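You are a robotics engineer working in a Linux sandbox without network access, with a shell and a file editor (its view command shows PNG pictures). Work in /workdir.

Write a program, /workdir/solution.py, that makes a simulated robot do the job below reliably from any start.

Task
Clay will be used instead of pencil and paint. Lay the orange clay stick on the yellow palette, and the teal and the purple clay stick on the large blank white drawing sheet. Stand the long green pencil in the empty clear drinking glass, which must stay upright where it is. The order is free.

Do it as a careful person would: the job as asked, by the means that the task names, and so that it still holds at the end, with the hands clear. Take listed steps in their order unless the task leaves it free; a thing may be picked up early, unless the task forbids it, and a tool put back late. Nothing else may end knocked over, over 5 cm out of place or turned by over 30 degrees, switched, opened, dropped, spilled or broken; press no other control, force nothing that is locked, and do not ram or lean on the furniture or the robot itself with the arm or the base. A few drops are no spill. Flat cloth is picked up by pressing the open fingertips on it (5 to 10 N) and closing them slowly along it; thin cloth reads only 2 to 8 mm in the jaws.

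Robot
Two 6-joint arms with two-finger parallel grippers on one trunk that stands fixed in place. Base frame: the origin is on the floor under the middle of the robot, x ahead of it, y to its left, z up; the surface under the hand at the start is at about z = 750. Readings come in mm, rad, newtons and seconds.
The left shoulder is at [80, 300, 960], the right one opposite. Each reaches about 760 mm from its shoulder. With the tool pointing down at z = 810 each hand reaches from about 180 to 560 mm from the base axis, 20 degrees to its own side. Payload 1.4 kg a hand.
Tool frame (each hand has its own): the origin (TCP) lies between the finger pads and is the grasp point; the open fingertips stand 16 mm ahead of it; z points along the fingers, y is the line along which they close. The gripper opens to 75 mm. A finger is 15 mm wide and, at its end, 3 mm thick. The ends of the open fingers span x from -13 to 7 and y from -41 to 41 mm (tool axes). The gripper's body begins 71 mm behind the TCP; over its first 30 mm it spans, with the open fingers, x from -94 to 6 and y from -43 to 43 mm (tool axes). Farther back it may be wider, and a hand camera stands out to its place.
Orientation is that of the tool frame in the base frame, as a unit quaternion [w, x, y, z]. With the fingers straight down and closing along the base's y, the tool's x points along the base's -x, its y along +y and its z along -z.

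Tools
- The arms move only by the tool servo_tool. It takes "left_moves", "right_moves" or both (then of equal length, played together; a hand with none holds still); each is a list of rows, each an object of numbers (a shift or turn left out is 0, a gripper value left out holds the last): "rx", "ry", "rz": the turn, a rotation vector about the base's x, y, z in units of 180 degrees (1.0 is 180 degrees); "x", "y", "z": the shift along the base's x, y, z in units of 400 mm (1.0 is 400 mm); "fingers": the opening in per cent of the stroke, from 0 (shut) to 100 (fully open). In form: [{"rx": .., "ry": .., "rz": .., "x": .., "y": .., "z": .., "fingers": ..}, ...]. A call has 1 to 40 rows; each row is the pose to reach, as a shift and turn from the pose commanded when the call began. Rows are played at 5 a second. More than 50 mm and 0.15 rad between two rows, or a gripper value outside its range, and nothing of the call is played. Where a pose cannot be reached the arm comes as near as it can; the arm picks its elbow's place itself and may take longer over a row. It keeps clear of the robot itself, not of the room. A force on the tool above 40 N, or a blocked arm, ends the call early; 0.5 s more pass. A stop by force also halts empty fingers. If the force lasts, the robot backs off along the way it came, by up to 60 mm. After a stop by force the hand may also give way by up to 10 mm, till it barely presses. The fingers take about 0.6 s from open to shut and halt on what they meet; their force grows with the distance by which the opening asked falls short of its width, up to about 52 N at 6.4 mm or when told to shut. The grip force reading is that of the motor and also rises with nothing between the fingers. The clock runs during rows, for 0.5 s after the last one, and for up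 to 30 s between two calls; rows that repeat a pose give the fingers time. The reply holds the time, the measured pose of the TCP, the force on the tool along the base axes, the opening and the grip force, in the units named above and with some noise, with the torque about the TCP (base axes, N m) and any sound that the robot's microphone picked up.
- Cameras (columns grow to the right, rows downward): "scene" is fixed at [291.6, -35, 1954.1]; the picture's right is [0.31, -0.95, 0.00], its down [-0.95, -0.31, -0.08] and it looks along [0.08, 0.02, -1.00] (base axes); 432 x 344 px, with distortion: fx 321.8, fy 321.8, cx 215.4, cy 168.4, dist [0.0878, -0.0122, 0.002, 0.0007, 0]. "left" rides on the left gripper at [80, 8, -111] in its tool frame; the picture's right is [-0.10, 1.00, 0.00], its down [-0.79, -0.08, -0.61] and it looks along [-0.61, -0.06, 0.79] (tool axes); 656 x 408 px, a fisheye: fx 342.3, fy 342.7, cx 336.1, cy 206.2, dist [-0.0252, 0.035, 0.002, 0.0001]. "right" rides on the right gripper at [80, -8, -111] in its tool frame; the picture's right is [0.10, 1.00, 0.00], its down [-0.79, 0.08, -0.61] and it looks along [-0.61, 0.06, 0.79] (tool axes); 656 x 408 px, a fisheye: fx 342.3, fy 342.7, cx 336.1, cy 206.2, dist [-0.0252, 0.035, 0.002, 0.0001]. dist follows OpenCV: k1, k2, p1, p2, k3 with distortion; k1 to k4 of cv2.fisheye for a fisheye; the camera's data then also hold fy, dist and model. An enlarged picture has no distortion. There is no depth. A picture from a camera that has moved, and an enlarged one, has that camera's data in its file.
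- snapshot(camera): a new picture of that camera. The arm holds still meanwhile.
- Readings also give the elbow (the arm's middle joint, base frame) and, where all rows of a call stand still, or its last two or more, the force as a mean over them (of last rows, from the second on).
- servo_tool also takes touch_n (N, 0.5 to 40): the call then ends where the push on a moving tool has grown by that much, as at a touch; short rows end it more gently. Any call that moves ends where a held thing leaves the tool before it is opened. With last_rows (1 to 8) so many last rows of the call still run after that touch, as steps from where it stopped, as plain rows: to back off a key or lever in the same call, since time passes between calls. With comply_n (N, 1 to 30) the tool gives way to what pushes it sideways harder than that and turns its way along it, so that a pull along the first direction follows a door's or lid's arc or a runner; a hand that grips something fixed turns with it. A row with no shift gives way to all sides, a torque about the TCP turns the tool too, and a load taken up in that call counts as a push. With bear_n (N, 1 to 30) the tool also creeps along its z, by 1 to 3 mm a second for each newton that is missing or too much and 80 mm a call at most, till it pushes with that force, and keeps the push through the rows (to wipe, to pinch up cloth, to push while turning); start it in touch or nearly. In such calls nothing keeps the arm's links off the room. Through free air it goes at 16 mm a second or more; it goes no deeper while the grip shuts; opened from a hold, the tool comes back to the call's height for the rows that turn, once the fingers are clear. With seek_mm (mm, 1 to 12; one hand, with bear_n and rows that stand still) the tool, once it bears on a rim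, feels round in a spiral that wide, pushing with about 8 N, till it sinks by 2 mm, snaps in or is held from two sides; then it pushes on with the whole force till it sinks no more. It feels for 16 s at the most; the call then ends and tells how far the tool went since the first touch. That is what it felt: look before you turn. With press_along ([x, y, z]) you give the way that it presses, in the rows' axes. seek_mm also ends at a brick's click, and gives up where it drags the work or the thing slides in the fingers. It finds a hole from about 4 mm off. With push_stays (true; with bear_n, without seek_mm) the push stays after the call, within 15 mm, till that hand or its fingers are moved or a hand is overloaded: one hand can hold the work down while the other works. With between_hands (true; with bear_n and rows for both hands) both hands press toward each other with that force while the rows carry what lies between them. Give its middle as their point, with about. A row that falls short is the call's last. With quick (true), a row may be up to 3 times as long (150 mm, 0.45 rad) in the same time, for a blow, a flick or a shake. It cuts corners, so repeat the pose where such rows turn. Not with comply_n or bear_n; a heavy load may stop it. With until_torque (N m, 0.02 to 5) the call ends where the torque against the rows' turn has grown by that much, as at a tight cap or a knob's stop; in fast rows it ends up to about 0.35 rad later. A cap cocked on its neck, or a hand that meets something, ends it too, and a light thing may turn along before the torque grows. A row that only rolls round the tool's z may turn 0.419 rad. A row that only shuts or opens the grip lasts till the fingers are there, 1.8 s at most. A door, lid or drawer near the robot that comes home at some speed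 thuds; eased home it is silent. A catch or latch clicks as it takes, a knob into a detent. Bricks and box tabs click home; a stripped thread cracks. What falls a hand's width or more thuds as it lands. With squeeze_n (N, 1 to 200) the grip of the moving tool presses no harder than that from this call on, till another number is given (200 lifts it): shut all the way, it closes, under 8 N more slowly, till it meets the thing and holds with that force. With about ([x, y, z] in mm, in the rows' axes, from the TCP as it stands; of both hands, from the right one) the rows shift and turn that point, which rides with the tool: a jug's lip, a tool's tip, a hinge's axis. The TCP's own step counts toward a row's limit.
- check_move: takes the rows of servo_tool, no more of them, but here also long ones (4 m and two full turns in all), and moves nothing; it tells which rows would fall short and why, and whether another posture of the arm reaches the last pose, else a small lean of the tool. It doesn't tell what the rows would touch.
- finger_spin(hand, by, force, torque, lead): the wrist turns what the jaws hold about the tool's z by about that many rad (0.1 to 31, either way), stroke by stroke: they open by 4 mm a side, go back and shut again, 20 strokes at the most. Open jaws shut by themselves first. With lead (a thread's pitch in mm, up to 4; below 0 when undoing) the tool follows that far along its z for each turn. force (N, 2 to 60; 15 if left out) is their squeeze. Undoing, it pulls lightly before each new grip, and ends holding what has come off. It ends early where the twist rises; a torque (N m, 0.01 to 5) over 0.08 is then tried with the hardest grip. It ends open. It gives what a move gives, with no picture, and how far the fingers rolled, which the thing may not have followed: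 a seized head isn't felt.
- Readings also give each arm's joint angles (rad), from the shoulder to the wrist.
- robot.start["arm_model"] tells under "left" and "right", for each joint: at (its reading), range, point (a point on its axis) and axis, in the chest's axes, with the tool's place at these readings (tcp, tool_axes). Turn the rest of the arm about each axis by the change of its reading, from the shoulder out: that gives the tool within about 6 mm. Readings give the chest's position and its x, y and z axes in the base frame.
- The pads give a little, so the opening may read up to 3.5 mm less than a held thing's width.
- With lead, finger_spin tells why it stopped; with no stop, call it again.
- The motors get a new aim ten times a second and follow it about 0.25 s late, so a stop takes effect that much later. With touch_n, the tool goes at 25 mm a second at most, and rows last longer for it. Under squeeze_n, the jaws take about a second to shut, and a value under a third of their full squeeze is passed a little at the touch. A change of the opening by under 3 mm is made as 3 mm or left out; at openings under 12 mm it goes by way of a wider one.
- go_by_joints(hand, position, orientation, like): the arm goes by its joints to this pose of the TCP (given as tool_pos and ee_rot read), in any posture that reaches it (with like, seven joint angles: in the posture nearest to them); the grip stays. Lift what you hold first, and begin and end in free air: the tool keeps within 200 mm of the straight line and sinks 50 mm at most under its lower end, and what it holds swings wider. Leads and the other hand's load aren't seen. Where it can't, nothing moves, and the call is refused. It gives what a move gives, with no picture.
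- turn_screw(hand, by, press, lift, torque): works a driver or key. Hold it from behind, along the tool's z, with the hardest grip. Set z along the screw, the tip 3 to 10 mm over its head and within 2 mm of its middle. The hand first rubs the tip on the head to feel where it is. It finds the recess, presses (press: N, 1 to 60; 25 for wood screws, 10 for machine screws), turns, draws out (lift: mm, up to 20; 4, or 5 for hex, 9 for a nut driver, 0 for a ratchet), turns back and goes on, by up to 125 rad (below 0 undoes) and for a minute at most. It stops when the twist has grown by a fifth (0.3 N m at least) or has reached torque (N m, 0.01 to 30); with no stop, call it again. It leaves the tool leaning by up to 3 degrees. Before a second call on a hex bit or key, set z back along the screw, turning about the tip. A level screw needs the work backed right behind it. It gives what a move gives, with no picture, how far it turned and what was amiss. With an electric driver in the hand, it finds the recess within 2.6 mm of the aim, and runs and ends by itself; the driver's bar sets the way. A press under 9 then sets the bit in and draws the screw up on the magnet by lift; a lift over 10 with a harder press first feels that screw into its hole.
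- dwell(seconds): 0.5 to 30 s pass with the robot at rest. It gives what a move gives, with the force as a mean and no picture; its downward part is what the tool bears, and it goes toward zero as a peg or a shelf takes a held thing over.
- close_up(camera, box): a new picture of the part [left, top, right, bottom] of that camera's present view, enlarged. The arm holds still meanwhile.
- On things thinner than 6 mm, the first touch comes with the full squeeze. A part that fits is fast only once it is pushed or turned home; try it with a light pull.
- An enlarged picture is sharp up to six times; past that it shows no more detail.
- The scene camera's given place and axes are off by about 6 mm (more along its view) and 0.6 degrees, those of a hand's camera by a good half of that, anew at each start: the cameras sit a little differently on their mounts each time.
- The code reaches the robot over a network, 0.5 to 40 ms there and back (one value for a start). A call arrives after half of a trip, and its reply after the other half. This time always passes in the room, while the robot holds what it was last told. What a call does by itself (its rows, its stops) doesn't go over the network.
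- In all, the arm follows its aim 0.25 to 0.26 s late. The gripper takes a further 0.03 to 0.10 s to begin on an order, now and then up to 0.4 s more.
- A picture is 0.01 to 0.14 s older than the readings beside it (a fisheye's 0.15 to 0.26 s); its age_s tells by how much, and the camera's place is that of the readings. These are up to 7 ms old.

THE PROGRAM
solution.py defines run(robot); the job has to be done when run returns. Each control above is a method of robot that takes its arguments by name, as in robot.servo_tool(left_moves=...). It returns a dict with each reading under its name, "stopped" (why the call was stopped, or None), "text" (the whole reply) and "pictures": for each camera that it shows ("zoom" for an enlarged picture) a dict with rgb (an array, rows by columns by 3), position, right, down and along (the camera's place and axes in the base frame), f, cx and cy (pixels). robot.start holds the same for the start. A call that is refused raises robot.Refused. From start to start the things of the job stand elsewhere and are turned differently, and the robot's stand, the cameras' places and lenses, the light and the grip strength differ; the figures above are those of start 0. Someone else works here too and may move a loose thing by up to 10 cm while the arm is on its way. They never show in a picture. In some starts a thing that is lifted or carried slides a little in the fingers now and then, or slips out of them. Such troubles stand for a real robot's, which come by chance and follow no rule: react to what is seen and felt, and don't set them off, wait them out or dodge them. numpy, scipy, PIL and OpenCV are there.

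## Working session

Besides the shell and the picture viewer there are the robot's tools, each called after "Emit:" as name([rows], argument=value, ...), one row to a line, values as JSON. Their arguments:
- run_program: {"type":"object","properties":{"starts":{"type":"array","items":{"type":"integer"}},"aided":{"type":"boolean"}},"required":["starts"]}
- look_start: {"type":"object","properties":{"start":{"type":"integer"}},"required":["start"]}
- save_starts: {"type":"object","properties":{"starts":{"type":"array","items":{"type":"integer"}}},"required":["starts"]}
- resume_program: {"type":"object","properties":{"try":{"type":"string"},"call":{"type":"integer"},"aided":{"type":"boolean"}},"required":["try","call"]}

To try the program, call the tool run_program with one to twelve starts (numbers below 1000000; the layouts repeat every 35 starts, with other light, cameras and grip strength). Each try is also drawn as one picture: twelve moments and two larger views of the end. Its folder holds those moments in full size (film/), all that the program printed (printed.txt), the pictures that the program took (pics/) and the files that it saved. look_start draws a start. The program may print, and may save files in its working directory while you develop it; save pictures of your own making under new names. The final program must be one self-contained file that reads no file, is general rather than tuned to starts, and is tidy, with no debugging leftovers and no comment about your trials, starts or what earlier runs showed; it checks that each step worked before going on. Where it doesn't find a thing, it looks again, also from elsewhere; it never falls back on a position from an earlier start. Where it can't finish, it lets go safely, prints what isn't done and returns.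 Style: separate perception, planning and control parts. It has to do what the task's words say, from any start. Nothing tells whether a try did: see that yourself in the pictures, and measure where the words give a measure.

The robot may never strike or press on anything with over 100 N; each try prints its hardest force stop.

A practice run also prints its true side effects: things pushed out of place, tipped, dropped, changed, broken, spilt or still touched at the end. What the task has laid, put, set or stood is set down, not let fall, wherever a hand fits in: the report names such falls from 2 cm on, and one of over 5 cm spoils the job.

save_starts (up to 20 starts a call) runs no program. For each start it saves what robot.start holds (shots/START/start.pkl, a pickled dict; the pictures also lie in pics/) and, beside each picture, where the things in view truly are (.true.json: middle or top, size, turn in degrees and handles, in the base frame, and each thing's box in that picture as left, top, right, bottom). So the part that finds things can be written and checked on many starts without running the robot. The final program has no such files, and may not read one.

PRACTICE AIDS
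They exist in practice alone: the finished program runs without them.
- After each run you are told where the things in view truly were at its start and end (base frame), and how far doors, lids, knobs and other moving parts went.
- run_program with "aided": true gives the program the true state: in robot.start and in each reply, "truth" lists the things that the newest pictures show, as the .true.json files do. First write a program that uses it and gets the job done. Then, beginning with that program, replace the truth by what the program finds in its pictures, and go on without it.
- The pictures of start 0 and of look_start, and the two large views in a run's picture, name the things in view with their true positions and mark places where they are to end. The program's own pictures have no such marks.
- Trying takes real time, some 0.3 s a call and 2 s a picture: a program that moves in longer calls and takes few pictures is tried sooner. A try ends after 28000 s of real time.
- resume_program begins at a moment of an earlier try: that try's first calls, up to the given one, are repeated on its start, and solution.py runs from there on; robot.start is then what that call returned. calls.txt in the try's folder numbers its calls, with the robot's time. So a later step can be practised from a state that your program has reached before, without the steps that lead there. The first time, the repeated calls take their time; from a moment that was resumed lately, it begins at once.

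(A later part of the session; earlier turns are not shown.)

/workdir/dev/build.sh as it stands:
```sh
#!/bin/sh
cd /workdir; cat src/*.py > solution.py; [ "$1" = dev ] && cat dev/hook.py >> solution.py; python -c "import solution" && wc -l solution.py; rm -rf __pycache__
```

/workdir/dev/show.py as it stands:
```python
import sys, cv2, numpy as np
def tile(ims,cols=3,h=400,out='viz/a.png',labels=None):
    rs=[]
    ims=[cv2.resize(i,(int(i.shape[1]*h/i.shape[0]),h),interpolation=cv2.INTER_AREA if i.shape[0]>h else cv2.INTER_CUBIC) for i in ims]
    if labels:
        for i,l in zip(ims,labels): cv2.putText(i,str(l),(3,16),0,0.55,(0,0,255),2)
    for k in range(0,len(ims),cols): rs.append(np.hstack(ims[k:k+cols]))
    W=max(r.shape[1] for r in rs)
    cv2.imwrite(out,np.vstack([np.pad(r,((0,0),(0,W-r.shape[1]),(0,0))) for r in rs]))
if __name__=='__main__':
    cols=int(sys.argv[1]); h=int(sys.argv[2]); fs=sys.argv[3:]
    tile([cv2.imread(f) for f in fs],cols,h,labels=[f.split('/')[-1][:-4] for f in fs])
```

Emit:
run_program(starts=[374886,176507,456305,750026,58882,86568,945399,618080,111456,422887,671878,70019])

```text
start 374886: the program ran to its end; ended at 247 s after 222 calls; force stops 0; side effects: none; picture: runs/019_start374886/film.png
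truly, at the start (base frame, mm): clay stick middle [530.0, 190.0, 755.0]; paint palette middle [472.0, -65.0, 756.0], turned 22.0 degrees; clay stick middle [450.0, 430.0, 755.0]; drawing sheet middle [269.0, 360.0, 750.0], its own corners [[360.0, 518.0, 750.0], [151.0, 498.0, 750.0], [179.0, 202.0, 750.0], [388.0, 222.0, 750.0]], 100% lying open; clay stick middle [220.0, 560.0, 755.0]; pencil middle [375.0, 179.0, 753.0], turned 3.0 degrees; water glass middle [509.0, 247.0, 816.0], turned -10.0 degrees; mobile phone middle [374.0, 107.0, 754.0], turned -173.0 degrees; phone power button middle [366.0, 71.0, 754.0], slid to -0.0 (shut 0.0, open 1.0); phone volume button middle [336.0, 67.0, 754.0], slid to -0.0 (shut 0.0, open 1.0); sketch book middle [480.0, -592.0, 959.0], turned 92.0 degrees; sketch book middle [510.0, -598.0, 941.0], turned 90.0 degrees; paper sheet middle [566.0, 579.0, 751.0], its own corners [[685.0, 717.0, 750.0], [475.0, 737.0, 751.0], [449.0, 441.0, 755.0], [657.0, 421.0, 750.0]], 100% lying open; paper sheet middle [630.0, 555.0, 750.0], its own corners [[754.0, 688.0, 750.0], [546.0, 717.0, 751.0], [505.0, 423.0, 750.0], [713.0, 394.0, 750.0]], 100% lying open; pale paper sheet middle [486.0, 635.0, 750.0], its own corners [[637.0, 736.0, 750.0], [441.0, 811.0, 750.0], [334.0, 534.0, 750.0], [530.0, 458.0, 750.0]], 100% lying open; paint box middle [735.0, 305.0, 758.0], turned 92.0 degrees
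truly, at the end (base frame, mm): clay stick middle [470.0, -88.0, 767.0]; paint palette middle [472.0, -65.0, 756.0], turned 22.0 degrees; clay stick middle [299.0, 320.0, 755.0]; drawing sheet middle [273.0, 363.0, 750.0], its own corners [[362.0, 521.0, 750.0], [153.0, 500.0, 750.0], [184.0, 204.0, 750.0], [393.0, 226.0, 750.0]], 100% lying open; clay stick middle [280.0, 424.0, 755.0]; pencil middle [514.0, 262.0, 847.0], turned -99.0 degrees; water glass middle [509.0, 247.0, 816.0], turned -10.0 degrees; mobile phone middle [374.0, 107.0, 754.0], turned -173.0 degrees
truly, parts that move: phone power button slides from 0 (shut) to 1 (open) mm: -0 at the start, -0 to -0 on the way, -0 at the end; phone volume button slides from 0 (shut) to 1 (open) mm: -0 at the start, -0 to -0 on the way, -0 at the end; clay tray slides from 0 (shut) to 150 (open) mm: -0 at the start, -0 to -0 on the way, -0 at the end; clay box flap turns from 0 (shut) to 170 (open) degrees: 0 at the start, 0 to 0 on the way, 0 at the end

start 176507: the program ran to its end; ended at 235 s after 217 calls; force stops 0; side effects: none; picture: runs/019_start176507/film.png
truly, at the start (base frame, mm): clay stick middle [474.0, -205.0, 755.0]; paint palette middle [372.0, -320.0, 756.0], turned 45.0 degrees; clay stick middle [587.0, 21.0, 755.0]; drawing sheet middle [410.0, 99.0, 750.0], its own corners [[585.0, 147.0, 750.0], [423.0, 281.0, 750.0], [234.0, 52.0, 750.0], [396.0, -82.0, 750.0]], 100% lying open; clay stick middle [516.0, 276.0, 755.0]; pencil middle [545.0, -66.0, 753.0], turned 126.0 degrees; water glass middle [518.0, -159.0, 816.0], turned 116.0 degrees; mobile phone middle [305.0, -153.0, 754.0], turned 142.0 degrees; water jug middle [589.0, -405.0,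 815.0], turned 175.0 degrees; phone power button middle [273.0, -174.0, 754.0], slid to -0.0 (shut 0.0, open 1.0); phone volume button middle [250.0, -155.0, 754.0], slid to -0.0 (shut 0.0, open 1.0); paint box middle [700.0, -269.0, 758.0], turned 47.0 degrees; modelling clay box middle [717.0, 231.0, 760.0], turned 140.0 degrees; clay tray middle [717.0, 230.0, 754.0], slid to -0.0 (shut 0.0, open 150.0); pale paper sheet middle [757.0, 141.0, 750.0], its own corners [[935.0, 105.0, 750.0], [850.0, 297.0, 750.0], [579.0, 176.0, 750.0], [664.0, -16.0, 750.0]], 100% lying open; clay box flap middle [778.0, 180.0, 759.0], turned to 0.0 degrees (shut 0.0, open 170.0)
truly, at the end (base frame, mm): clay stick middle [345.0, -334.0, 767.0]; paint palette middle [374.0, -321.0, 756.0], turned 45.0 degrees; clay stick middle [399.0, 78.0, 755.0]; drawing sheet middle [409.0, 93.0, 750.0], its own corners [[582.0, 148.0, 750.0], [415.0, 275.0, 750.0], [236.0, 37.0, 750.0], [404.0, -89.0, 750.0]], 100% lying open; clay stick middle [455.0, 162.0, 755.0]; pencil middle [522.0, -143.0, 848.0], turned 84.0 degrees; water glass middle [518.0, -159.0, 816.0], turned 116.0 degrees; mobile phone middle [305.0, -153.0, 754.0], turned 142.0 degrees
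truly, parts that move: phone power button slides from 0 (shut) to 1 (open) mm: -0 at the start, -0 to -0 on the way, -0 at the end; phone volume button slides from 0 (shut) to 1 (open) mm: -0 at the start, -0 to -0 on the way, -0 at the end; clay tray slides from 0 (shut) to 150 (open) mm: -0 at the start, -0 to -0 on the way, -0 at the end; clay box flap turns from 0 (shut) to 170 (open) degrees: 0 at the start, 0 to 0 on the way, 0 at the end

start 456305: the program ran to its end; ended at 212 s after 200 calls; force stops 0; side effects: none; picture: runs/019_start456305/film.png
truly, at the start (base frame, mm): clay stick middle [509.0, -170.0, 755.0]; paint palette middle [337.0, -311.0, 756.0], turned 30.0 degrees; clay stick middle [622.0, 57.0, 755.0]; drawing sheet middle [445.0, 135.0, 750.0], its own corners [[621.0, 182.0, 750.0], [459.0, 316.0, 750.0], [270.0, 87.0, 750.0], [431.0, -47.0, 750.0]], 100% lying open; clay stick middle [552.0, 311.0, 755.0]; pencil middle [532.0, -21.0, 753.0], turned 61.0 degrees; water glass middle [595.0, -160.0, 816.0], turned -164.0 degrees; phone power button middle [309.0, -138.0, 754.0], slid to -0.0 (shut 0.0, open 1.0); mobile phone middle [340.0, -118.0, 754.0], turned 142.0 degrees; water jug middle [624.0, -370.0, 815.0], turned 175.0 degrees; phone volume button middle [285.0, -120.0, 754.0], slid to -0.0 (shut 0.0, open 1.0); modelling clay box middle [752.0, 266.0, 760.0], turned 140.0 degrees; paint box middle [736.0, -234.0, 758.0], turned 47.0 degrees; clay tray middle [752.0, 266.0, 754.0], slid to -0.0 (shut 0.0, open 150.0); pale paper sheet middle [792.0, 176.0, 750.0], its own corners [[971.0, 140.0, 750.0], [885.0, 332.0, 750.0], [614.0, 212.0, 750.0], [699.0, 20.0, 750.0]], 100% lying open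; clay box flap middle [813.0, 215.0, 759.0], turned to 0.0 degrees (shut 0.0, open 170.0)
truly, at the end (base frame, mm): clay stick middle [361.0, -329.0, 767.0]; paint palette middle [337.0, -311.0, 756.0], turned 30.0 degrees; clay stick middle [450.0, 139.0, 755.0]; drawing sheet middle [450.0, 143.0, 750.0], its own corners [[628.0, 181.0, 750.0], [474.0, 324.0, 750.0], [272.0, 106.0, 750.0], [426.0, -37.0, 750.0]], 100% lying open; clay stick middle [498.0, 195.0, 755.0]; pencil middle [581.0, -162.0, 847.0], turned 16.0 degrees; water glass middle [595.0, -160.0, 816.0], turned -164.0 degrees; mobile phone middle [340.0, -118.0, 754.0], turned 142.0 degrees
truly, parts that move: phone power button slides from 0 (shut) to 1 (open) mm: -0 at the start, -0 to -0 on the way, -0 at the end; phone volume button slides from 0 (shut) to 1 (open) mm: -0 at the start, -0 to -0 on the way, -0 at the end; clay tray slides from 0 (shut) to 150 (open) mm: -0 at the start, -0 to -0 on the way, -0 at the end; clay box flap turns from 0 (shut) to 170 (open) degrees: 0 at the start, 0 to 0 on the way, 0 at the end

start 750026: the program ran to its end; ended at 214 s after 200 calls; force stops 0; side effects: none; picture: runs/019_start750026/film.png
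truly, at the start (base frame, mm): clay stick middle [474.0, -205.0, 755.0]; paint palette middle [300.0, -372.0, 756.0], turned -121.0 degrees; clay stick middle [587.0, 21.0, 755.0]; drawing sheet middle [410.0, 99.0, 750.0], its own corners [[585.0, 147.0, 750.0], [423.0, 281.0, 750.0], [234.0, 52.0, 750.0], [396.0, -82.0, 750.0]], 100% lying open; clay stick middle [516.0, 276.0, 755.0]; pencil middle [518.0, -57.0, 753.0], turned -153.0 degrees; water glass middle [580.0, -134.0, 816.0], turned 134.0 degrees; mobile phone middle [305.0, -153.0, 754.0], turned 142.0 degrees; phone power button middle [273.0, -174.0, 754.0], slid to -0.0 (shut 0.0, open 1.0); water jug middle [589.0, -405.0, 815.0], turned 175.0 degrees; phone volume button middle [250.0, -155.0, 754.0], slid to -0.0 (shut 0.0, open 1.0); paint box middle [700.0, -269.0, 758.0], turned 47.0 degrees; modelling clay box middle [717.0, 231.0, 760.0], turned 140.0 degrees; clay tray middle [717.0, 230.0, 754.0], slid to -0.0 (shut 0.0, open 150.0); pale paper sheet middle [757.0, 141.0, 750.0], its own corners [[935.0, 105.0, 750.0], [850.0, 297.0, 750.0], [579.0, 176.0, 750.0], [664.0, -16.0, 750.0]], 100% lying open; clay box flap middle [778.0, 180.0, 759.0], turned to 0.0 degrees (shut 0.0, open 170.0)
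truly, at the end (base frame, mm): clay stick middle [277.0, -362.0, 767.0]; paint palette middle [300.0, -372.0, 756.0], turned -122.0 degrees; clay stick middle [418.0, 98.0, 755.0]; drawing sheet middle [410.0, 92.0, 750.0], its own corners [[584.0, 146.0, 750.0], [417.0, 274.0, 750.0], [236.0, 39.0, 750.0], [402.0, -89.0, 750.0]], 100% lying open; clay stick middle [457.0, 162.0, 755.0]; pencil middle [597.0, -126.0, 849.0], turned 15.0 degrees; water glass middle [580.0, -134.0, 816.0], turned 133.0 degrees; phone volume button middle [250.0, -155.0, 754.0], slid to -0.0 (shut 0.0, open 1.0); mobile phone middle [305.0, -153.0, 754.0], turned 142.0 degrees; water jug middle [589.0, -405.0, 815.0], turned 175.0 degrees
truly, parts that move: phone power button slides from 0 (shut) to 1 (open) mm: -0 at the start, -0 to -0 on the way, -0 at the end; phone volume button slides from 0 (shut) to 1 (open) mm: -0 at the start, -0 to -0 on the way, -0 at the end; clay tray slides from 0 (shut) to 150 (open) mm: -0 at the start, -0 to -0 on the way, -0 at the end; clay box flap turns from 0 (shut) to 170 (open) degrees: 0 at the start, 0 to 0 on the way, 0 at the end

start 58882: the program ran to its end; ended at 206 s after 199 calls; force stops 0; side effects: none; picture: runs/019_start58882/film.png
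truly, at the start (base frame, mm): clay stick middle [439.0, -241.0, 755.0]; paint palette middle [330.0, -350.0, 756.0], turned -57.0 degrees; clay stick middle [552.0, -14.0, 755.0]; drawing sheet middle [374.0, 64.0, 750.0], its own corners [[550.0, 112.0, 750.0], [388.0, 245.0, 750.0], [199.0, 16.0, 750.0], [361.0, -117.0, 750.0]], 100% lying open; clay stick middle [481.0, 240.0, 755.0]; pencil middle [431.0, -131.0, 753.0], turned -140.0 degrees; water glass middle [547.0, -247.0, 816.0], turned 154.0 degrees; water jug middle [554.0, -440.0, 815.0], turned 175.0 degrees; mobile phone middle [269.0, -189.0, 754.0], turned 142.0 degrees; phone power button middle [238.0, -209.0, 754.0], slid to -0.0 (shut 0.0, open 1.0); phone volume button middle [215.0, -190.0, 754.0], slid to -0.0 (shut 0.0, open 1.0); paint box middle [665.0, -304.0, 758.0], turned 47.0 degrees; modelling clay box middle [681.0, 195.0, 760.0], turned 140.0 degrees; clay tray middle [682.0, 195.0, 754.0], slid to -0.0 (shut 0.0, open 150.0); clay box flap middle [743.0, 144.0, 759.0], turned to 0.0 degrees (shut 0.0, open 170.0); art brush middle [767.0, -329.0, 755.0], turned 47.0 degrees
truly, at the end (base frame, mm): clay stick middle [331.0, -339.0, 767.0]; paint palette middle [329.0, -350.0, 756.0], turned -57.0 degrees; clay stick middle [383.0, 66.0, 755.0]; drawing sheet middle [370.0, 54.0, 750.0], its own corners [[547.0, 97.0, 750.0], [388.0, 235.0, 750.0], [194.0, 10.0, 750.0], [352.0, -127.0, 750.0]], 100% lying open; clay stick middle [408.0, 111.0, 755.0]; pencil middle [550.0, -231.0, 847.0], turned -98.0 degrees; water glass middle [547.0, -247.0, 816.0], turned 154.0 degrees; phone volume button middle [215.0, -190.0, 754.0], slid to -0.0 (shut 0.0, open 1.0); mobile phone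 middle [269.0, -189.0, 754.0], turned 142.0 degrees; water jug middle [554.0, -440.0, 815.0], turned 175.0 degrees
truly, parts that move: phone power button slides from 0 (shut) to 1 (open) mm: -0 at the start, -0 to -0 on the way, -0 at the end; phone volume button slides from 0 (shut) to 1 (open) mm: -0 at the start, -0 to -0 on the way, -0 at the end; clay tray slides from 0 (shut) to 150 (open) mm: -0 at the start, -0 to -0 on the way, -0 at the end; clay box flap turns from 0 (shut) to 170 (open) degrees: 0 at the start, 0 to 0 on the way, 0 at the end

start 86568: the program ran to its end; ended at 817 s after 675 calls; force stops 0; side effects: glass tipped; palette was pushed out of place; glass was pushed out of place; picture: runs/019_start86568/film.png
truly, at the start (base frame, mm): clay stick middle [509.0, -170.0, 755.0]; paint palette middle [344.0, -329.0, 756.0], turned -34.0 degrees; clay stick middle [622.0, 57.0, 755.0]; drawing sheet middle [445.0, 135.0, 750.0], its own corners [[621.0, 182.0, 750.0], [459.0, 316.0, 750.0], [270.0, 87.0, 750.0], [431.0, -47.0, 750.0]], 100% lying open; clay stick middle [552.0, 311.0, 755.0]; pencil middle [542.0, -57.0, 753.0], turned -155.0 degrees; water glass middle [648.0, -94.0, 816.0], turned -58.0 degrees; phone power button middle [309.0, -138.0, 754.0], slid to -0.0 (shut 0.0, open 1.0); mobile phone middle [340.0, -118.0, 754.0], turned 142.0 degrees; water jug middle [624.0, -370.0, 815.0], turned 175.0 degrees; phone volume button middle [285.0, -120.0, 754.0], slid to -0.0 (shut 0.0, open 1.0); modelling clay box middle [752.0, 266.0, 760.0], turned 140.0 degrees; paint box middle [736.0, -234.0, 758.0], turned 47.0 degrees; clay tray middle [752.0, 266.0, 754.0], slid to -0.0 (shut 0.0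, open 150.0); pale paper sheet middle [792.0, 176.0, 750.0], its own corners [[971.0, 140.0, 750.0], [885.0, 332.0, 750.0], [614.0, 212.0, 750.0], [699.0, 20.0, 750.0]], 100% lying open; clay box flap middle [813.0, 215.0, 759.0], turned to 0.0 degrees (shut 0.0, open 170.0)
truly, at the end (base frame, mm): clay stick middle [303.0, -350.0, 767.0]; paint palette middle [321.0, -379.0, 756.0], turned -44.0 degrees; clay stick middle [464.0, 144.0, 755.0]; drawing sheet middle [456.0, 139.0, 750.0], its own corners [[633.0, 181.0, 750.0], [475.0, 320.0, 750.0], [279.0, 96.0, 750.0], [437.0, -42.0, 750.0]], 100% lying open; clay stick middle [494.0, 199.0, 755.0]; pencil middle [488.0, -60.0, 754.0], turned 124.0 degrees; water glass middle [246.0, -220.0, 779.0], turned 20.0 degrees; mobile phone middle [353.0, -112.0, 754.0], turned 149.0 degrees; water jug middle [624.0, -370.0, 815.0], turned 175.0 degrees
truly, parts that move: phone power button slides from 0 (shut) to 1 (open) mm: -0 at the start, -0 to -0 on the way, -0 at the end; phone volume button slides from 0 (shut) to 1 (open) mm: -0 at the start, -0 to -0 on the way, -0 at the end; clay tray slides from 0 (shut) to 150 (open) mm: -0 at the start, -0 to -0 on the way, -0 at the end; clay box flap turns from 0 (shut) to 170 (open) degrees: 0 at the start, 0 to 0 on the way, 0 at the end
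Looking again: the pencil is not to be seen in the glass.
Looking again: there is no clear way.
Looking again: the glass is not where it was.
Looking again: the glass is not where it was.
Looking again: the glass is not where it was.
Looking again: the glass is not where it was.
Looking again: the glass is not where it was.
Looking again: the glass is not where it was.
Looking again: the glass is not where it was.
Looking again: the glass is not where it was.
Looking again: the glass is not where it was.
Looking again: the glass is not where it was.
Looking again: the glass is not where it was.
Looking again: the glass is not where it was.
Looking again: the glass is not where it was.
Looking again: the glass is not where it was.
Looking again: the glass is not where it was.
Looking again: the glass is not where it was.
Looking again: the glass is not where it was.
Looking again: the glass is not where it was.
Not done: the pencil has not been seen at the glass.

start 945399: the program ran to its end; ended at 209 s after 190 calls; force stops 0; side effects: none; picture: runs/019_start945399/film.png
truly, at the start (base frame, mm): clay stick middle [474.0, -205.0, 755.0]; paint palette middle [298.0, -343.0, 756.0], turned -177.0 degrees; clay stick middle [587.0, 21.0, 755.0]; drawing sheet middle [410.0, 99.0, 750.0], its own corners [[585.0, 147.0, 750.0], [423.0, 281.0, 750.0], [234.0, 52.0, 750.0], [396.0, -82.0, 750.0]], 100% lying open; clay stick middle [516.0, 276.0, 755.0]; pencil middle [470.0, -142.0, 753.0], turned -46.0 degrees; water glass middle [591.0, -105.0, 816.0], turned 176.0 degrees; mobile phone middle [305.0, -153.0, 754.0], turned 142.0 degrees; phone power button middle [273.0, -174.0, 754.0], slid to -0.0 (shut 0.0, open 1.0); water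 jug middle [589.0, -405.0, 815.0], turned 175.0 degrees; phone volume button middle [250.0, -155.0, 754.0], slid to -0.0 (shut 0.0, open 1.0); paint box middle [700.0, -269.0, 758.0], turned 47.0 degrees; modelling clay box middle [717.0, 231.0, 760.0], turned 140.0 degrees; clay tray middle [717.0, 230.0, 754.0], slid to -0.0 (shut 0.0, open 150.0); pale paper sheet middle [757.0, 141.0, 750.0], its own corners [[935.0, 105.0, 750.0], [850.0, 297.0, 750.0], [579.0, 176.0, 750.0], [664.0, -16.0, 750.0]], 100% lying open; clay box flap middle [778.0, 180.0, 759.0], turned to 0.0 degrees (shut 0.0, open 170.0)
truly, at the end (base frame, mm): clay stick middle [314.0, -343.0, 767.0]; paint palette middle [298.0, -343.0, 756.0], turned -177.0 degrees; clay stick middle [402.0, 79.0, 755.0]; drawing sheet middle [418.0, 103.0, 750.0], its own corners [[595.0, 142.0, 750.0], [440.0, 284.0, 750.0], [240.0, 65.0, 750.0], [395.0, -77.0, 750.0]], 100% lying open; clay stick middle [450.0, 138.0, 755.0]; pencil middle [592.0, -121.0, 847.0], turned 99.0 degrees; water glass middle [591.0, -105.0, 816.0], turned 176.0 degrees; phone volume button middle [250.0, -155.0, 754.0], slid to -0.0 (shut 0.0, open 1.0); mobile phone middle [305.0, -153.0, 754.0], turned 142.0 degrees; water jug middle [589.0, -405.0, 815.0], turned 175.0 degrees
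truly, parts that move: phone power button slides from 0 (shut) to 1 (open) mm: -0 at the start, -0 to -0 on the way, -0 at the end; phone volume button slides from 0 (shut) to 1 (open) mm: -0 at the start, -0 to -0 on the way, -0 at the end; clay tray slides from 0 (shut) to 150 (open) mm: -0 at the start, -0 to -0 on the way, -0 at the end; clay box flap turns from 0 (shut) to 170 (open) degrees: 0 at the start, 0 to 0 on the way, 0 at the end

start 618080: the program ran to its end; ended at 220 s after 220 calls; force stops 0; side effects: none; picture: runs/019_start618080/film.png
truly, at the start (base frame, mm): clay stick middle [474.0, -205.0, 755.0]; paint palette middle [301.0, -334.0, 756.0], turned -120.0 degrees; clay stick middle [587.0, 21.0, 755.0]; drawing sheet middle [410.0, 99.0, 750.0], its own corners [[585.0, 147.0, 750.0], [423.0, 281.0, 750.0], [234.0, 52.0, 750.0], [396.0, -82.0, 750.0]], 100% lying open; clay stick middle [516.0, 276.0, 755.0]; pencil middle [476.0, -45.0, 753.0], turned -140.0 degrees; water glass middle [600.0, -185.0, 816.0], turned 89.0 degrees; mobile phone middle [305.0, -153.0, 754.0], turned 142.0 degrees; phone power button middle [273.0, -174.0, 754.0], slid to -0.0 (shut 0.0, open 1.0); water jug middle [589.0, -405.0, 815.0], turned 175.0 degrees; phone volume button middle [250.0, -155.0, 754.0], slid to -0.0 (shut 0.0, open 1.0); paint box middle [700.0, -269.0, 758.0], turned 47.0 degrees; modelling clay box middle [717.0, 231.0, 760.0], turned 140.0 degrees; clay tray middle [717.0, 230.0, 754.0], slid to -0.0 (shut 0.0, open 150.0); pale paper sheet middle [757.0, 141.0, 750.0], its own corners [[935.0, 105.0, 750.0], [850.0, 297.0, 750.0], [579.0, 176.0, 750.0], [664.0, -16.0, 750.0]], 100% lying open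; clay box flap middle [778.0, 180.0, 759.0], turned to 0.0 degrees (shut 0.0, open 170.0)
truly, at the end (base frame, mm): clay stick middle [278.0, -322.0, 767.0]; paint palette middle [301.0, -334.0, 756.0], turned -120.0 degrees; clay stick middle [402.0, 75.0, 755.0]; drawing sheet middle [412.0, 80.0, 750.0], its own corners [[580.0, 150.0, 750.0], [402.0, 261.0, 750.0], [244.0, 9.0, 750.0], [422.0, -102.0, 750.0]], 100% lying open; clay stick middle [446.0, 136.0, 755.0]; pencil middle [589.0, -175.0, 847.0], turned 142.0 degrees; water glass middle [600.0, -185.0, 816.0], turned 89.0 degrees; mobile phone middle [305.0, -153.0, 754.0], turned 142.0 degrees
truly, parts that move: phone power button slides from 0 (shut) to 1 (open) mm: -0 at the start, -0 to -0 on the way, -0 at the end; phone volume button slides from 0 (shut) to 1 (open) mm: -0 at the start, -0 to -0 on the way, -0 at the end; clay tray slides from 0 (shut) to 150 (open) mm: -0 at the start, -0 to -0 on the way, -0 at the end; clay box flap turns from 0 (shut) to 170 (open) degrees: 0 at the start, 0 to 0 on the way, 0 at the end

start 111456: the program ran to its end; ended at 225 s after 217 calls; force stops 0; side effects: none; picture: runs/019_start111456/film.png
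truly, at the start (base frame, mm): clay stick middle [474.0, -205.0, 755.0]; paint palette middle [306.0, -350.0, 756.0], turned 131.0 degrees; clay stick middle [587.0, 21.0, 755.0]; drawing sheet middle [410.0, 99.0, 750.0], its own corners [[585.0, 147.0, 750.0], [423.0, 281.0, 750.0], [234.0, 52.0, 750.0], [396.0, -82.0, 750.0]], 100% lying open; clay stick middle [516.0, 276.0, 755.0]; pencil middle [465.0, -54.0, 753.0], turned 56.0 degrees; water glass middle [581.0, -93.0, 816.0], turned -83.0 degrees; mobile phone middle [305.0, -153.0, 754.0], turned 142.0 degrees; phone power button middle [273.0, -174.0, 754.0], slid to -0.0 (shut 0.0, open 1.0); water jug middle [589.0, -405.0, 815.0], turned 175.0 degrees; phone volume button middle [250.0, -155.0, 754.0], slid to -0.0 (shut 0.0, open 1.0); paint box middle [700.0, -269.0, 758.0], turned 47.0 degrees; modelling clay box middle [717.0, 231.0, 760.0], turned 140.0 degrees; clay tray middle [717.0, 230.0, 754.0], slid to -0.0 (shut 0.0, open 150.0); pale paper sheet middle [757.0, 141.0, 750.0], its own corners [[935.0, 105.0, 750.0], [850.0, 297.0, 750.0], [579.0, 176.0, 750.0], [664.0, -16.0, 750.0]], 100% lying open; clay box flap middle [778.0, 180.0, 759.0], turned to 0.0 degrees (shut 0.0, open 170.0)
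truly, at the end (base frame, mm): clay stick middle [311.0, -357.0, 767.0]; paint palette middle [306.0, -350.0, 756.0], turned 131.0 degrees; clay stick middle [386.0, 58.0, 755.0]; drawing sheet middle [403.0, 87.0, 750.0], its own corners [[575.0, 148.0, 750.0], [404.0, 269.0, 750.0], [232.0, 27.0, 750.0], [403.0, -95.0, 750.0]], 100% lying open; clay stick middle [457.0, 149.0, 755.0]; pencil middle [569.0, -103.0, 847.0], turned 32.0 degrees; water glass middle [581.0, -93.0, 816.0], turned -83.0 degrees; phone volume button middle [250.0, -155.0, 754.0], slid to -0.0 (shut 0.0, open 1.0); mobile phone middle [305.0, -153.0, 754.0], turned 142.0 degrees; water jug middle [589.0, -405.0, 815.0], turned 175.0 degrees
truly, parts that move: phone power button slides from 0 (shut) to 1 (open) mm: -0 at the start, -0 to -0 on the way, -0 at the end; phone volume button slides from 0 (shut) to 1 (open) mm: -0 at the start, -0 to -0 on the way, -0 at the end; clay tray slides from 0 (shut) to 150 (open) mm: -0 at the start, -0 to -0 on the way, -0 at the end; clay box flap turns from 0 (shut) to 170 (open) degrees: 0 at the start, 0 to 0 on the way, 0 at the end

start 422887: the program ran to its end; ended at 235 s after 228 calls; force stops 0; side effects: none; picture: runs/019_start422887/film.png
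truly, at the start (base frame, mm): clay stick middle [509.0, -170.0, 755.0]; paint palette middle [308.0, -333.0, 756.0], turned -62.0 degrees; clay stick middle [622.0, 57.0, 755.0]; drawing sheet middle [445.0, 135.0, 750.0], its own corners [[621.0, 182.0, 750.0], [459.0, 316.0, 750.0], [270.0, 87.0, 750.0], [431.0, -47.0, 750.0]], 100% lying open; clay stick middle [552.0, 311.0, 755.0]; pencil middle [518.0, -47.0, 753.0], turned -170.0 degrees; water glass middle [604.0, -140.0, 816.0], turned 7.0 degrees; phone power button middle [309.0, -138.0, 754.0], slid to -0.0 (shut 0.0, open 1.0); mobile phone middle [340.0, -118.0, 754.0], turned 142.0 degrees; water jug middle [624.0, -370.0, 815.0], turned 175.0 degrees; phone volume button middle [285.0, -120.0, 754.0], slid to -0.0 (shut 0.0, open 1.0); paint box middle [736.0, -234.0, 758.0], turned 47.0 degrees; modelling clay box middle [752.0, 266.0, 760.0], turned 140.0 degrees; clay tray middle [752.0, 266.0, 754.0], slid to -0.0 (shut 0.0, open 150.0); pale paper sheet middle [792.0, 176.0, 750.0], its own corners [[971.0, 140.0, 750.0], [885.0, 332.0, 750.0], [614.0, 212.0, 750.0], [699.0, 20.0, 750.0]], 100% lying open; clay box flap middle [813.0, 215.0, 759.0], turned to 0.0 degrees (shut 0.0, open 170.0)
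truly, at the end (base frame, mm): clay stick middle [318.0, -336.0, 767.0]; paint palette middle [308.0, -333.0, 756.0], turned -62.0 degrees; clay stick middle [429.0, 117.0, 755.0]; drawing sheet middle [445.0, 135.0, 750.0], its own corners [[621.0, 182.0, 750.0], [459.0, 316.0, 750.0], [270.0, 87.0, 750.0], [431.0, -47.0, 750.0]], 100% lying open; clay stick middle [481.0, 174.0, 755.0]; pencil middle [607.0, -122.0, 848.0], turned 94.0 degrees; water glass middle [604.0, -140.0, 816.0], turned 7.0 degrees; phone volume button middle [285.0, -120.0, 754.0], slid to -0.0 (shut 0.0, open 1.0); mobile phone middle [340.0, -118.0, 754.0], turned 142.0 degrees; water jug middle [624.0, -370.0, 815.0], turned 175.0 degrees; sketch book middle [-79.0, -687.0, 959.0], turned 47.0 degrees; sketch book middle [-62.0, -713.0, 941.0], turned 45.0 degrees
truly, parts that move: phone power button slides from 0 (shut) to 1 (open) mm: -0 at the start, -0 to -0 on the way, -0 at the end; phone volume button slides from 0 (shut) to 1 (open) mm: -0 at the start, -0 to -0 on the way, -0 at the end; clay tray slides from 0 (shut) to 150 (open) mm: -0 at the start, -0 to -0 on the way, -0 at the end; clay box flap turns from 0 (shut) to 170 (open) degrees: 0 at the start, 0 to 0 on the way, 0 at the end

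start 671878: the program ran to its end; ended at 214 s after 197 calls; force stops 0; side effects: none; picture: runs/019_start671878/film.png
truly, at the start (base frame, mm): clay stick middle [474.0, -205.0, 755.0]; paint palette middle [304.0, -345.0, 756.0], turned 1.0 degrees; clay stick middle [587.0, 21.0, 755.0]; drawing sheet middle [410.0, 99.0, 750.0], its own corners [[585.0, 147.0, 750.0], [423.0, 281.0, 750.0], [234.0, 52.0, 750.0], [396.0, -82.0, 750.0]], 100% lying open; clay stick middle [516.0, 276.0, 755.0]; pencil middle [518.0, -202.0, 753.0], turned 143.0 degrees; water glass middle [547.0, -128.0, 816.0], turned 26.0 degrees; water jug middle [589.0, -405.0, 815.0], turned 175.0 degrees; mobile phone middle [305.0, -153.0, 754.0], turned 142.0 degrees; phone power button middle [273.0, -174.0, 754.0], slid to -0.0 (shut 0.0, open 1.0); phone volume button middle [250.0, -155.0, 754.0], slid to -0.0 (shut 0.0, open 1.0); paint box middle [700.0, -269.0, 758.0], turned 47.0 degrees; modelling clay box middle [717.0, 231.0, 760.0], turned 140.0 degrees; clay tray middle [717.0, 230.0, 754.0], slid to -0.0 (shut 0.0, open 150.0); pale paper sheet middle [757.0, 141.0, 750.0], its own corners [[935.0, 105.0, 750.0], [850.0, 297.0, 750.0], [579.0, 176.0, 750.0], [664.0, -16.0, 750.0]], 100% lying open; clay box flap middle [778.0, 180.0, 759.0], turned to 0.0 degrees (shut 0.0, open 170.0)
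truly, at the end (base frame, mm): clay stick middle [293.0, -352.0, 767.0]; paint palette middle [304.0, -345.0, 756.0], turned 1.0 degrees; clay stick middle [401.0, 73.0, 755.0]; drawing sheet middle [405.0, 90.0, 750.0], its own corners [[580.0, 140.0, 750.0], [416.0, 271.0, 750.0], [230.0, 39.0, 750.0], [394.0, -92.0, 750.0]], 100% lying open; clay stick middle [445.0, 139.0, 755.0]; pencil middle [559.0, -141.0, 849.0], turned -47.0 degrees; water glass middle [547.0, -128.0, 816.0], turned 26.0 degrees; mobile phone middle [305.0, -153.0, 754.0], turned 142.0 degrees
truly, parts that move: phone power button slides from 0 (shut) to 1 (open) mm: -0 at the start, -0 to -0 on the way, -0 at the end; phone volume button slides from 0 (shut) to 1 (open) mm: -0 at the start, -0 to -0 on the way, -0 at the end; clay tray slides from 0 (shut) to 150 (open) mm: -0 at the start, -0 to -0 on the way, -0 at the end; clay box flap turns from 0 (shut) to 170 (open) degrees: 0 at the start, 0 to 0 on the way, 0 at the end

start 70019: the program ran to its end; ended at 230 s after 222 calls; force stops 0; side effects: none; picture: runs/019_start70019/film.png
truly, at the start (base frame, mm): clay stick middle [474.0, -276.0, 755.0]; paint palette middle [278.0, -407.0, 756.0], turned -135.0 degrees; clay stick middle [587.0, -50.0, 755.0]; drawing sheet middle [410.0, 29.0, 750.0], its own corners [[585.0, 76.0, 750.0], [423.0, 210.0, 750.0], [234.0, -19.0, 750.0], [396.0, -153.0, 750.0]], 100% lying open; clay stick middle [516.0, 205.0, 755.0]; pencil middle [452.0, -136.0, 753.0], turned -134.0 degrees; water glass middle [584.0, -156.0, 816.0], turned -42.0 degrees; mobile phone middle [305.0, -224.0, 754.0], turned 142.0 degrees; phone power button middle [273.0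, -244.0, 754.0], slid to -0.0 (shut 0.0, open 1.0); phone volume button middle [250.0, -226.0, 754.0], slid to -0.0 (shut 0.0, open 1.0); water jug middle [589.0, -476.0, 815.0], turned 175.0 degrees; paint box middle [700.0, -340.0, 758.0], turned 47.0 degrees; modelling clay box middle [717.0, 160.0, 760.0], turned 140.0 degrees; clay tray middle [717.0, 160.0, 754.0], slid to -0.0 (shut 0.0, open 150.0); art brush middle [803.0, -364.0, 755.0], turned 47.0 degrees; clay box flap middle [778.0, 109.0, 759.0], turned to 0.0 degrees (shut 0.0, open 170.0)
truly, at the end (base frame, mm): clay stick middle [307.0, -397.0, 767.0]; paint palette middle [277.0, -407.0, 756.0], turned -135.0 degrees; clay stick middle [375.0, -28.0, 755.0]; drawing sheet middle [406.0, 18.0, 750.0], its own corners [[578.0, 77.0, 750.0], [408.0, 200.0, 750.0], [234.0, -40.0, 750.0], [404.0, -163.0, 750.0]], 100% lying open; clay stick middle [442.0, 68.0, 755.0]; pencil middle [569.0, -156.0, 847.0], turned -170.0 degrees; water glass middle [584.0, -156.0, 816.0], turned -42.0 degrees; phone volume button middle [250.0, -226.0, 754.0], slid to -0.0 (shut 0.0, open 1.0); mobile phone middle [305.0, -224.0, 754.0], turned 142.0 degrees; water jug middle [589.0, -476.0, 815.0], turned 175.0 degrees
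truly, parts that move: phone power button slides from 0 (shut) to 1 (open) mm: -0 at the start, -0 to -0 on the way, -0 at the end; phone volume button slides from 0 (shut) to 1 (open) mm: -0 at the start, -0 to -0 on the way, -0 at the end; clay tray slides from 0 (shut) to 150 (open) mm: -0 at the start, -0 to -0 on the way, -0 at the end; clay box flap turns from 0 (shut) to 170 (open) degrees: 0 at the start, 0 to 0 on the way, 0 at the end
```

```bash
cd /workdir
d=runs/019_start86568; ls $d; ls $d/pics | grep png | head -150 | tr '\n' ' ' | cut -c1-1800; echo; sed -n '1,3p' $d/calls.txt | cut -c1-300; wc -l $d/calls.txt
```

```text
calls.txt
film
film.png
pics
printed.txt
solution.py
000_left.png 000_right.png 000_scene.png 006_zoom.png 007_zoom.png 008_zoom.png 009_zoom.png 010_zoom.png 011_zoom.png 012_zoom.png 013_zoom.png 014_zoom.png 018_zoom.png 019_zoom.png 020_zoom.png 023_zoom.png 027_left.png 028_zoom.png 032_left.png 044_left.png 055_left.png 056_zoom.png 070_zoom.png 071_zoom.png 072_zoom.png 073_zoom.png 074_zoom.png 075_zoom.png 076_zoom.png 077_zoom.png 081_right.png 082_zoom.png 086_right.png 097_right.png 110_right.png 111_zoom.png 124_zoom.png 125_zoom.png 126_zoom.png 127_zoom.png 128_zoom.png 129_zoom.png 130_zoom.png 131_zoom.png 135_left.png 137_zoom.png 138_zoom.png 139_zoom.png 140_zoom.png 141_zoom.png 142_zoom.png 143_zoom.png 144_zoom.png 147_left.png 148_zoom.png 151_left.png 165_left.png 169_left.png 182_left.png 191_left.png 192_zoom.png 205_zoom.png 206_zoom.png 207_zoom.png 208_zoom.png 209_zoom.png 210_zoom.png 211_zoom.png 212_zoom.png 216_left.png 219_zoom.png 220_zoom.png 221_zoom.png 222_zoom.png 223_zoom.png 224_zoom.png 225_zoom.png 226_zoom.png 228_left.png 229_zoom.png 234_left.png 245_left.png 251_zoom.png 256_zoom.png 259_zoom.png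 275_left.png 279_zoom.png 280_zoom.png 281_zoom.png 282_zoom.png 283_zoom.png 284_zoom.png 285_zoom.png 286_zoom.png 289_zoom.png 290_zoom.png 291_zoom.png 292_zoom.png 296_right.png 299_zoom.png 300_zoom.png 301_zoom.png 302_zoom.png 303_zoom.png 304_zoom.png 305_zoom.png 306_zoom.png 310_zoom.png 311_zoom.png 312_zoom.png 313_zoom.png 316_zoom.png 317_zoom.png 318_zoom.png 319_zoom.png 320_zoom.png 321_zoom.png 322_zoom.png 323_zoom.png 327_zoom.png 328_zoom.png 329_zoom.png 330_zoom.png 333_right.png 334_zoom.png 338_zoom.png 339_zoom.png 340_zoom.png 341_zoom.png 342_zoom.png 343_zoom.png 344_zoom.png 345_zoom.png 348_zoom.png 349_zoom.png 350_zoom.png 351_zoom.png 355_right.p

1 1.4 s servo_tool
2 2.7 s servo_tool
3 5.7 s servo_tool
675 runs/019_start86568/calls.txt
```

View /workdir/runs/019_start86568/film.png

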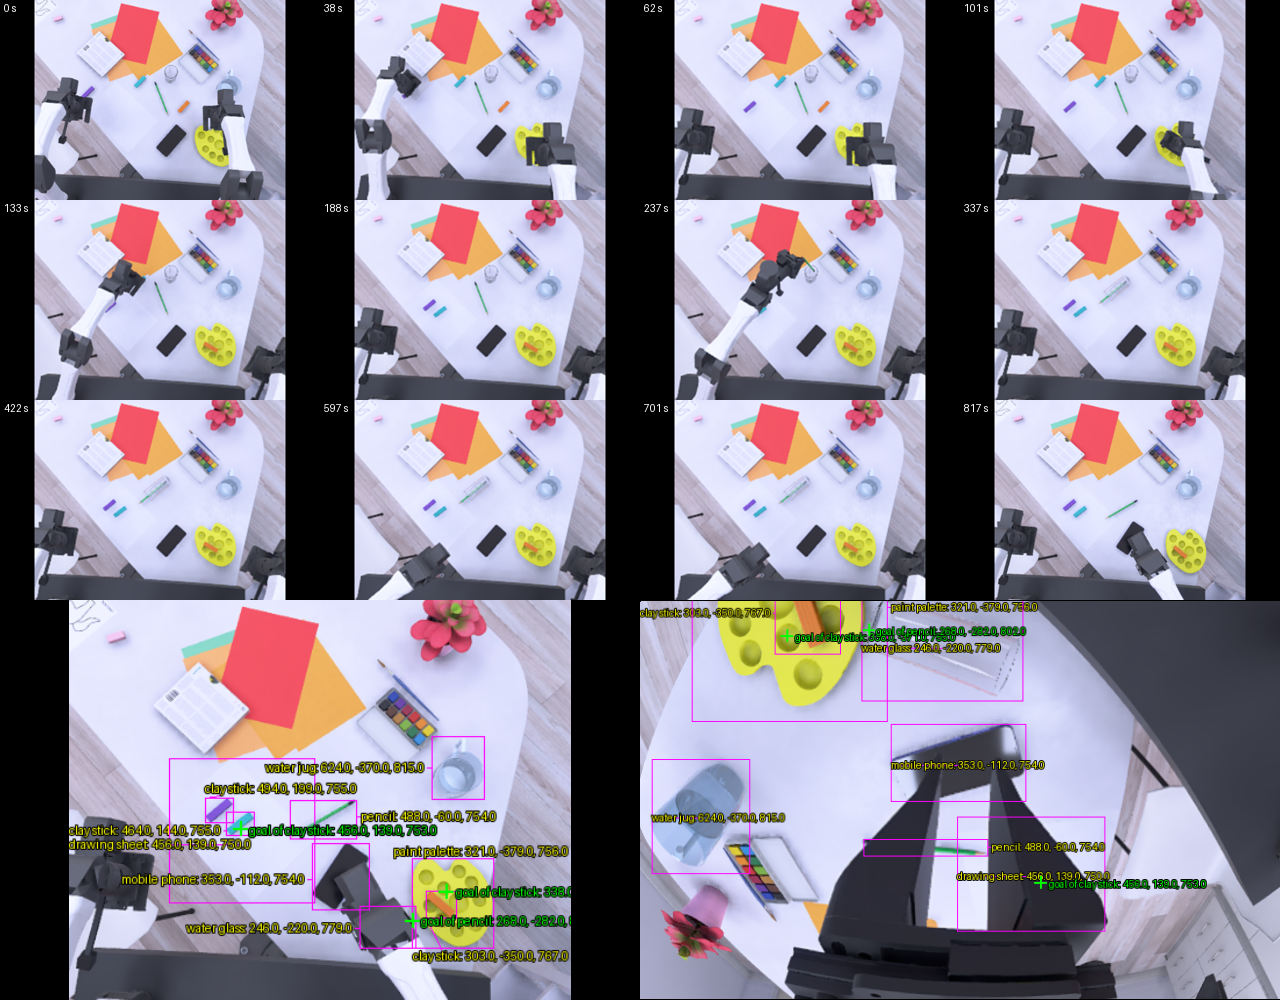

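```bash
cd /workdir && d=runs/019_start86568; sed -n '245,280p' $d/calls.txt | tr '\n' ';' | sed 's/servo_tool/st/g'; echo; python - <<'E'
import sys; sys.path.insert(0,'dev')
import cv2
from show import tile
d='runs/019_start86568/pics/'
n=['245_left','251_zoom','256_zoom','259_zoom','275_left','282_zoom']
tile([cv2.imread(d+k+'.png') for k in n],3,360,labels=n)
E
cat $d/pics/275_left.json | tr -d ' \n' | cut -c1-400
```

```text
245 261.6 s st;246 265.0 s st;247 265.0 s close_up;248 265.1 s close_up;249 265.2 s close_up;250 265.2 s close_up;251 265.3 s close_up;252 265.3 s close_up;253 265.4 s close_up;254 265.4 s close_up;255 271.6 s st;256 274.0 s st;257 274.1 s close_up;258 274.1 s close_up;259 274.2 s close_up;260 274.2 s close_up;261 279.4 s st;262 284.9 s st;263 284.9 s snapshot;264 287.7 s st;265 291.3 s st;266 291.4 s close_up;267 291.4 s close_up;268 291.5 s close_up;269 291.6 s close_up;270 291.6 s close_up;271 291.7 s close_up;272 291.7 s close_up;273 291.8 s close_up;274 297.7 s st;275 300.1 s st;276 300.1 s close_up;277 300.2 s close_up;278 300.2 s close_up;279 300.3 s close_up;280 306.5 s st;
{"position":[451.2,38.7,874.9],"right":[0.6409,0.7314,0.2329],"down":[-0.2572,-0.0812,0.9629],"along":[0.7232,-0.6771,0.1361],"f":342.3,"cx":336.1,"cy":206.2,"fy":342.7,"dist":[-0.0252,0.035,0.002,0.0001],"model":"fisheye","age_s":0.249}
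```

View /workdir/viz/a.png

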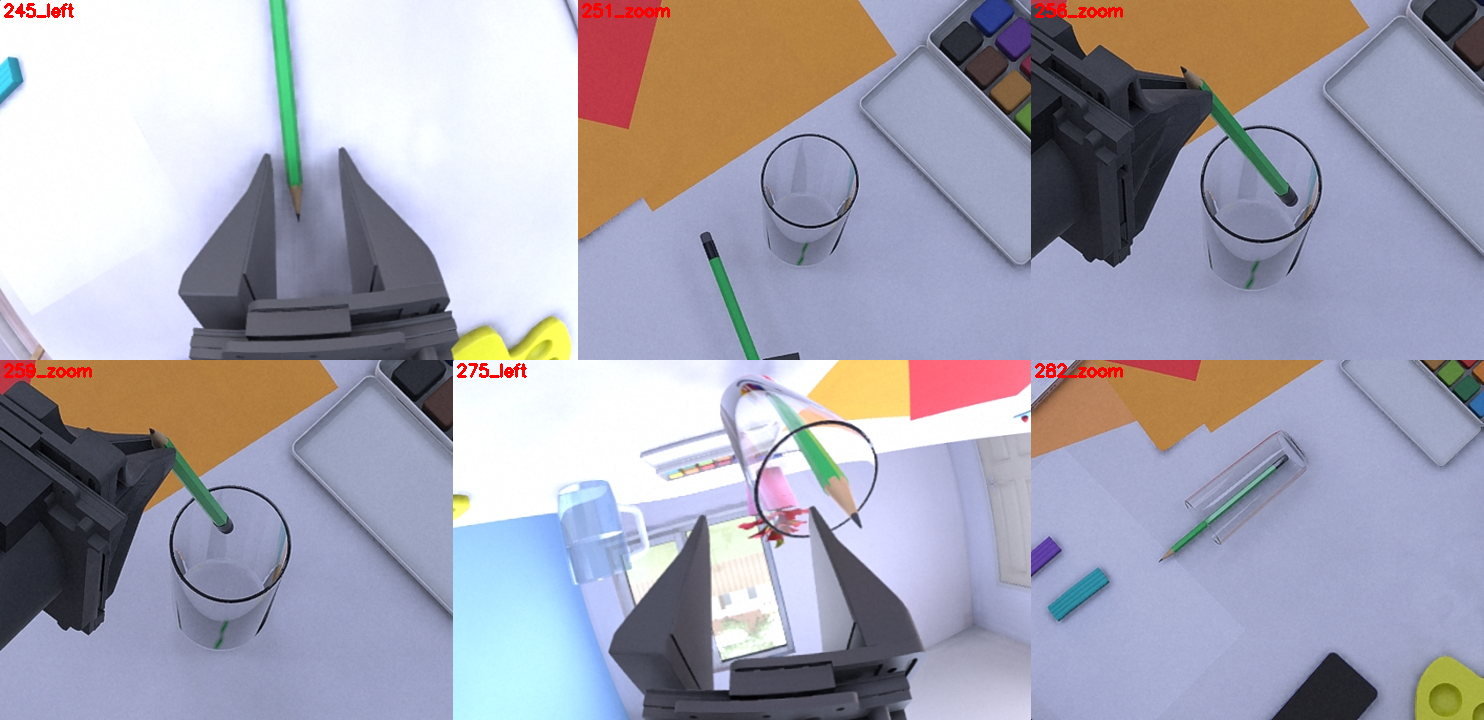

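```bash
cd /workdir && dev/build.sh dev && cat >> solution.py <<'E'
MOST_ROUNDS = 4
E
ls runs/019_start86568/film; sed -n '222,244p' runs/019_start86568/calls.txt | tr '\n' ';' | sed 's/servo_tool/st/g'
```

```text
1888 solution.py
00_0s.png
01_38s.png
02_62s.png
03_101s.png
04_133s.png
05_188s.png
06_237s.png
07_337s.png
08_422s.png
09_597s.png
10_701s.png
11_817s.png
222 230.7 s close_up;223 236.8 s st;224 238.2 s st;225 238.9 s st;226 239.0 s close_up;227 240.0 s st;228 240.9 s st;229 241.0 s close_up;230 243.1 s st;231 244.2 s st;232 246.1 s st;233 247.7 s st;234 248.6 s st;235 249.6 s st;236 250.5 s st;237 251.3 s st;238 252.0 s st;239 252.8 s st;240 253.5 s st;241 254.4 s st;242 255.4 s st;243 257.9 s st;244 257.9 s snapshot;
```

Emit:
run_program(starts=[86568])

```text
start 86568: the program ran to its end; ended at 260 s after 247 calls; force stops 0; side effects: glass tipped; glass was pushed out of place; picture: runs/020_start86568/film.png
truly, at the start (base frame, mm): clay stick middle [509.0, -170.0, 755.0]; paint palette middle [344.0, -329.0, 756.0], turned -34.0 degrees; clay stick middle [622.0, 57.0, 755.0]; drawing sheet middle [445.0, 135.0, 750.0], its own corners [[621.0, 182.0, 750.0], [459.0, 316.0, 750.0], [270.0, 87.0, 750.0], [431.0, -47.0, 750.0]], 100% lying open; clay stick middle [552.0, 311.0, 755.0]; pencil middle [542.0, -57.0, 753.0], turned -155.0 degrees; water glass middle [648.0, -94.0, 816.0], turned -58.0 degrees; phone power button middle [309.0, -138.0, 754.0], slid to -0.0 (shut 0.0, open 1.0); mobile phone middle [340.0, -118.0, 754.0], turned 142.0 degrees; water jug middle [624.0, -370.0, 815.0], turned 175.0 degrees; phone volume button middle [285.0, -120.0, 754.0], slid to -0.0 (shut 0.0, open 1.0); modelling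 clay box middle [752.0, 266.0, 760.0], turned 140.0 degrees; paint box middle [736.0, -234.0, 758.0], turned 47.0 degrees; clay tray middle [752.0, 266.0, 754.0], slid to -0.0 (shut 0.0, open 150.0); pale paper sheet middle [792.0, 176.0, 750.0], its own corners [[971.0, 140.0, 750.0], [885.0, 332.0, 750.0], [614.0, 212.0, 750.0], [699.0, 20.0, 750.0]], 100% lying open; clay box flap middle [813.0, 215.0, 759.0], turned to 0.0 degrees (shut 0.0, open 170.0)
truly, at the end (base frame, mm): clay stick middle [325.0, -308.0, 767.0]; paint palette middle [347.0, -331.0, 756.0], turned -34.0 degrees; clay stick middle [441.0, 123.0, 755.0]; drawing sheet middle [443.0, 134.0, 750.0], its own corners [[618.0, 185.0, 750.0], [454.0, 316.0, 750.0], [269.0, 83.0, 750.0], [433.0, -47.0, 750.0]], 100% lying open; clay stick middle [486.0, 194.0, 755.0]; pencil middle [557.0, -1.0, 757.0], turned 137.0 degrees; water glass middle [584.0, -33.0, 778.0], turned -123.0 degrees; phone volume button middle [285.0, -120.0, 754.0], slid to -0.0 (shut 0.0, open 1.0); mobile phone middle [340.0, -118.0, 754.0], turned 142.0 degrees; water jug middle [624.0, -370.0, 815.0], turned 175.0 degrees
truly, parts that move: phone power button slides from 0 (shut) to 1 (open) mm: -0 at the start, -0 to -0 on the way, -0 at the end; phone volume button slides from 0 (shut) to 1 (open) mm: -0 at the start, -0 to -0 on the way, -0 at the end; clay tray slides from 0 (shut) to 150 (open) mm: -0 at the start, -0 to -0 on the way, -0 at the end; clay box flap turns from 0 (shut) to 170 (open) degrees: 0 at the start, 0 to 0 on the way, 0 at the end
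Looking again: the pencil is not to be seen in the glass.
Not done: the pencil has not been seen at the glass.
calls 247 real 578s
```

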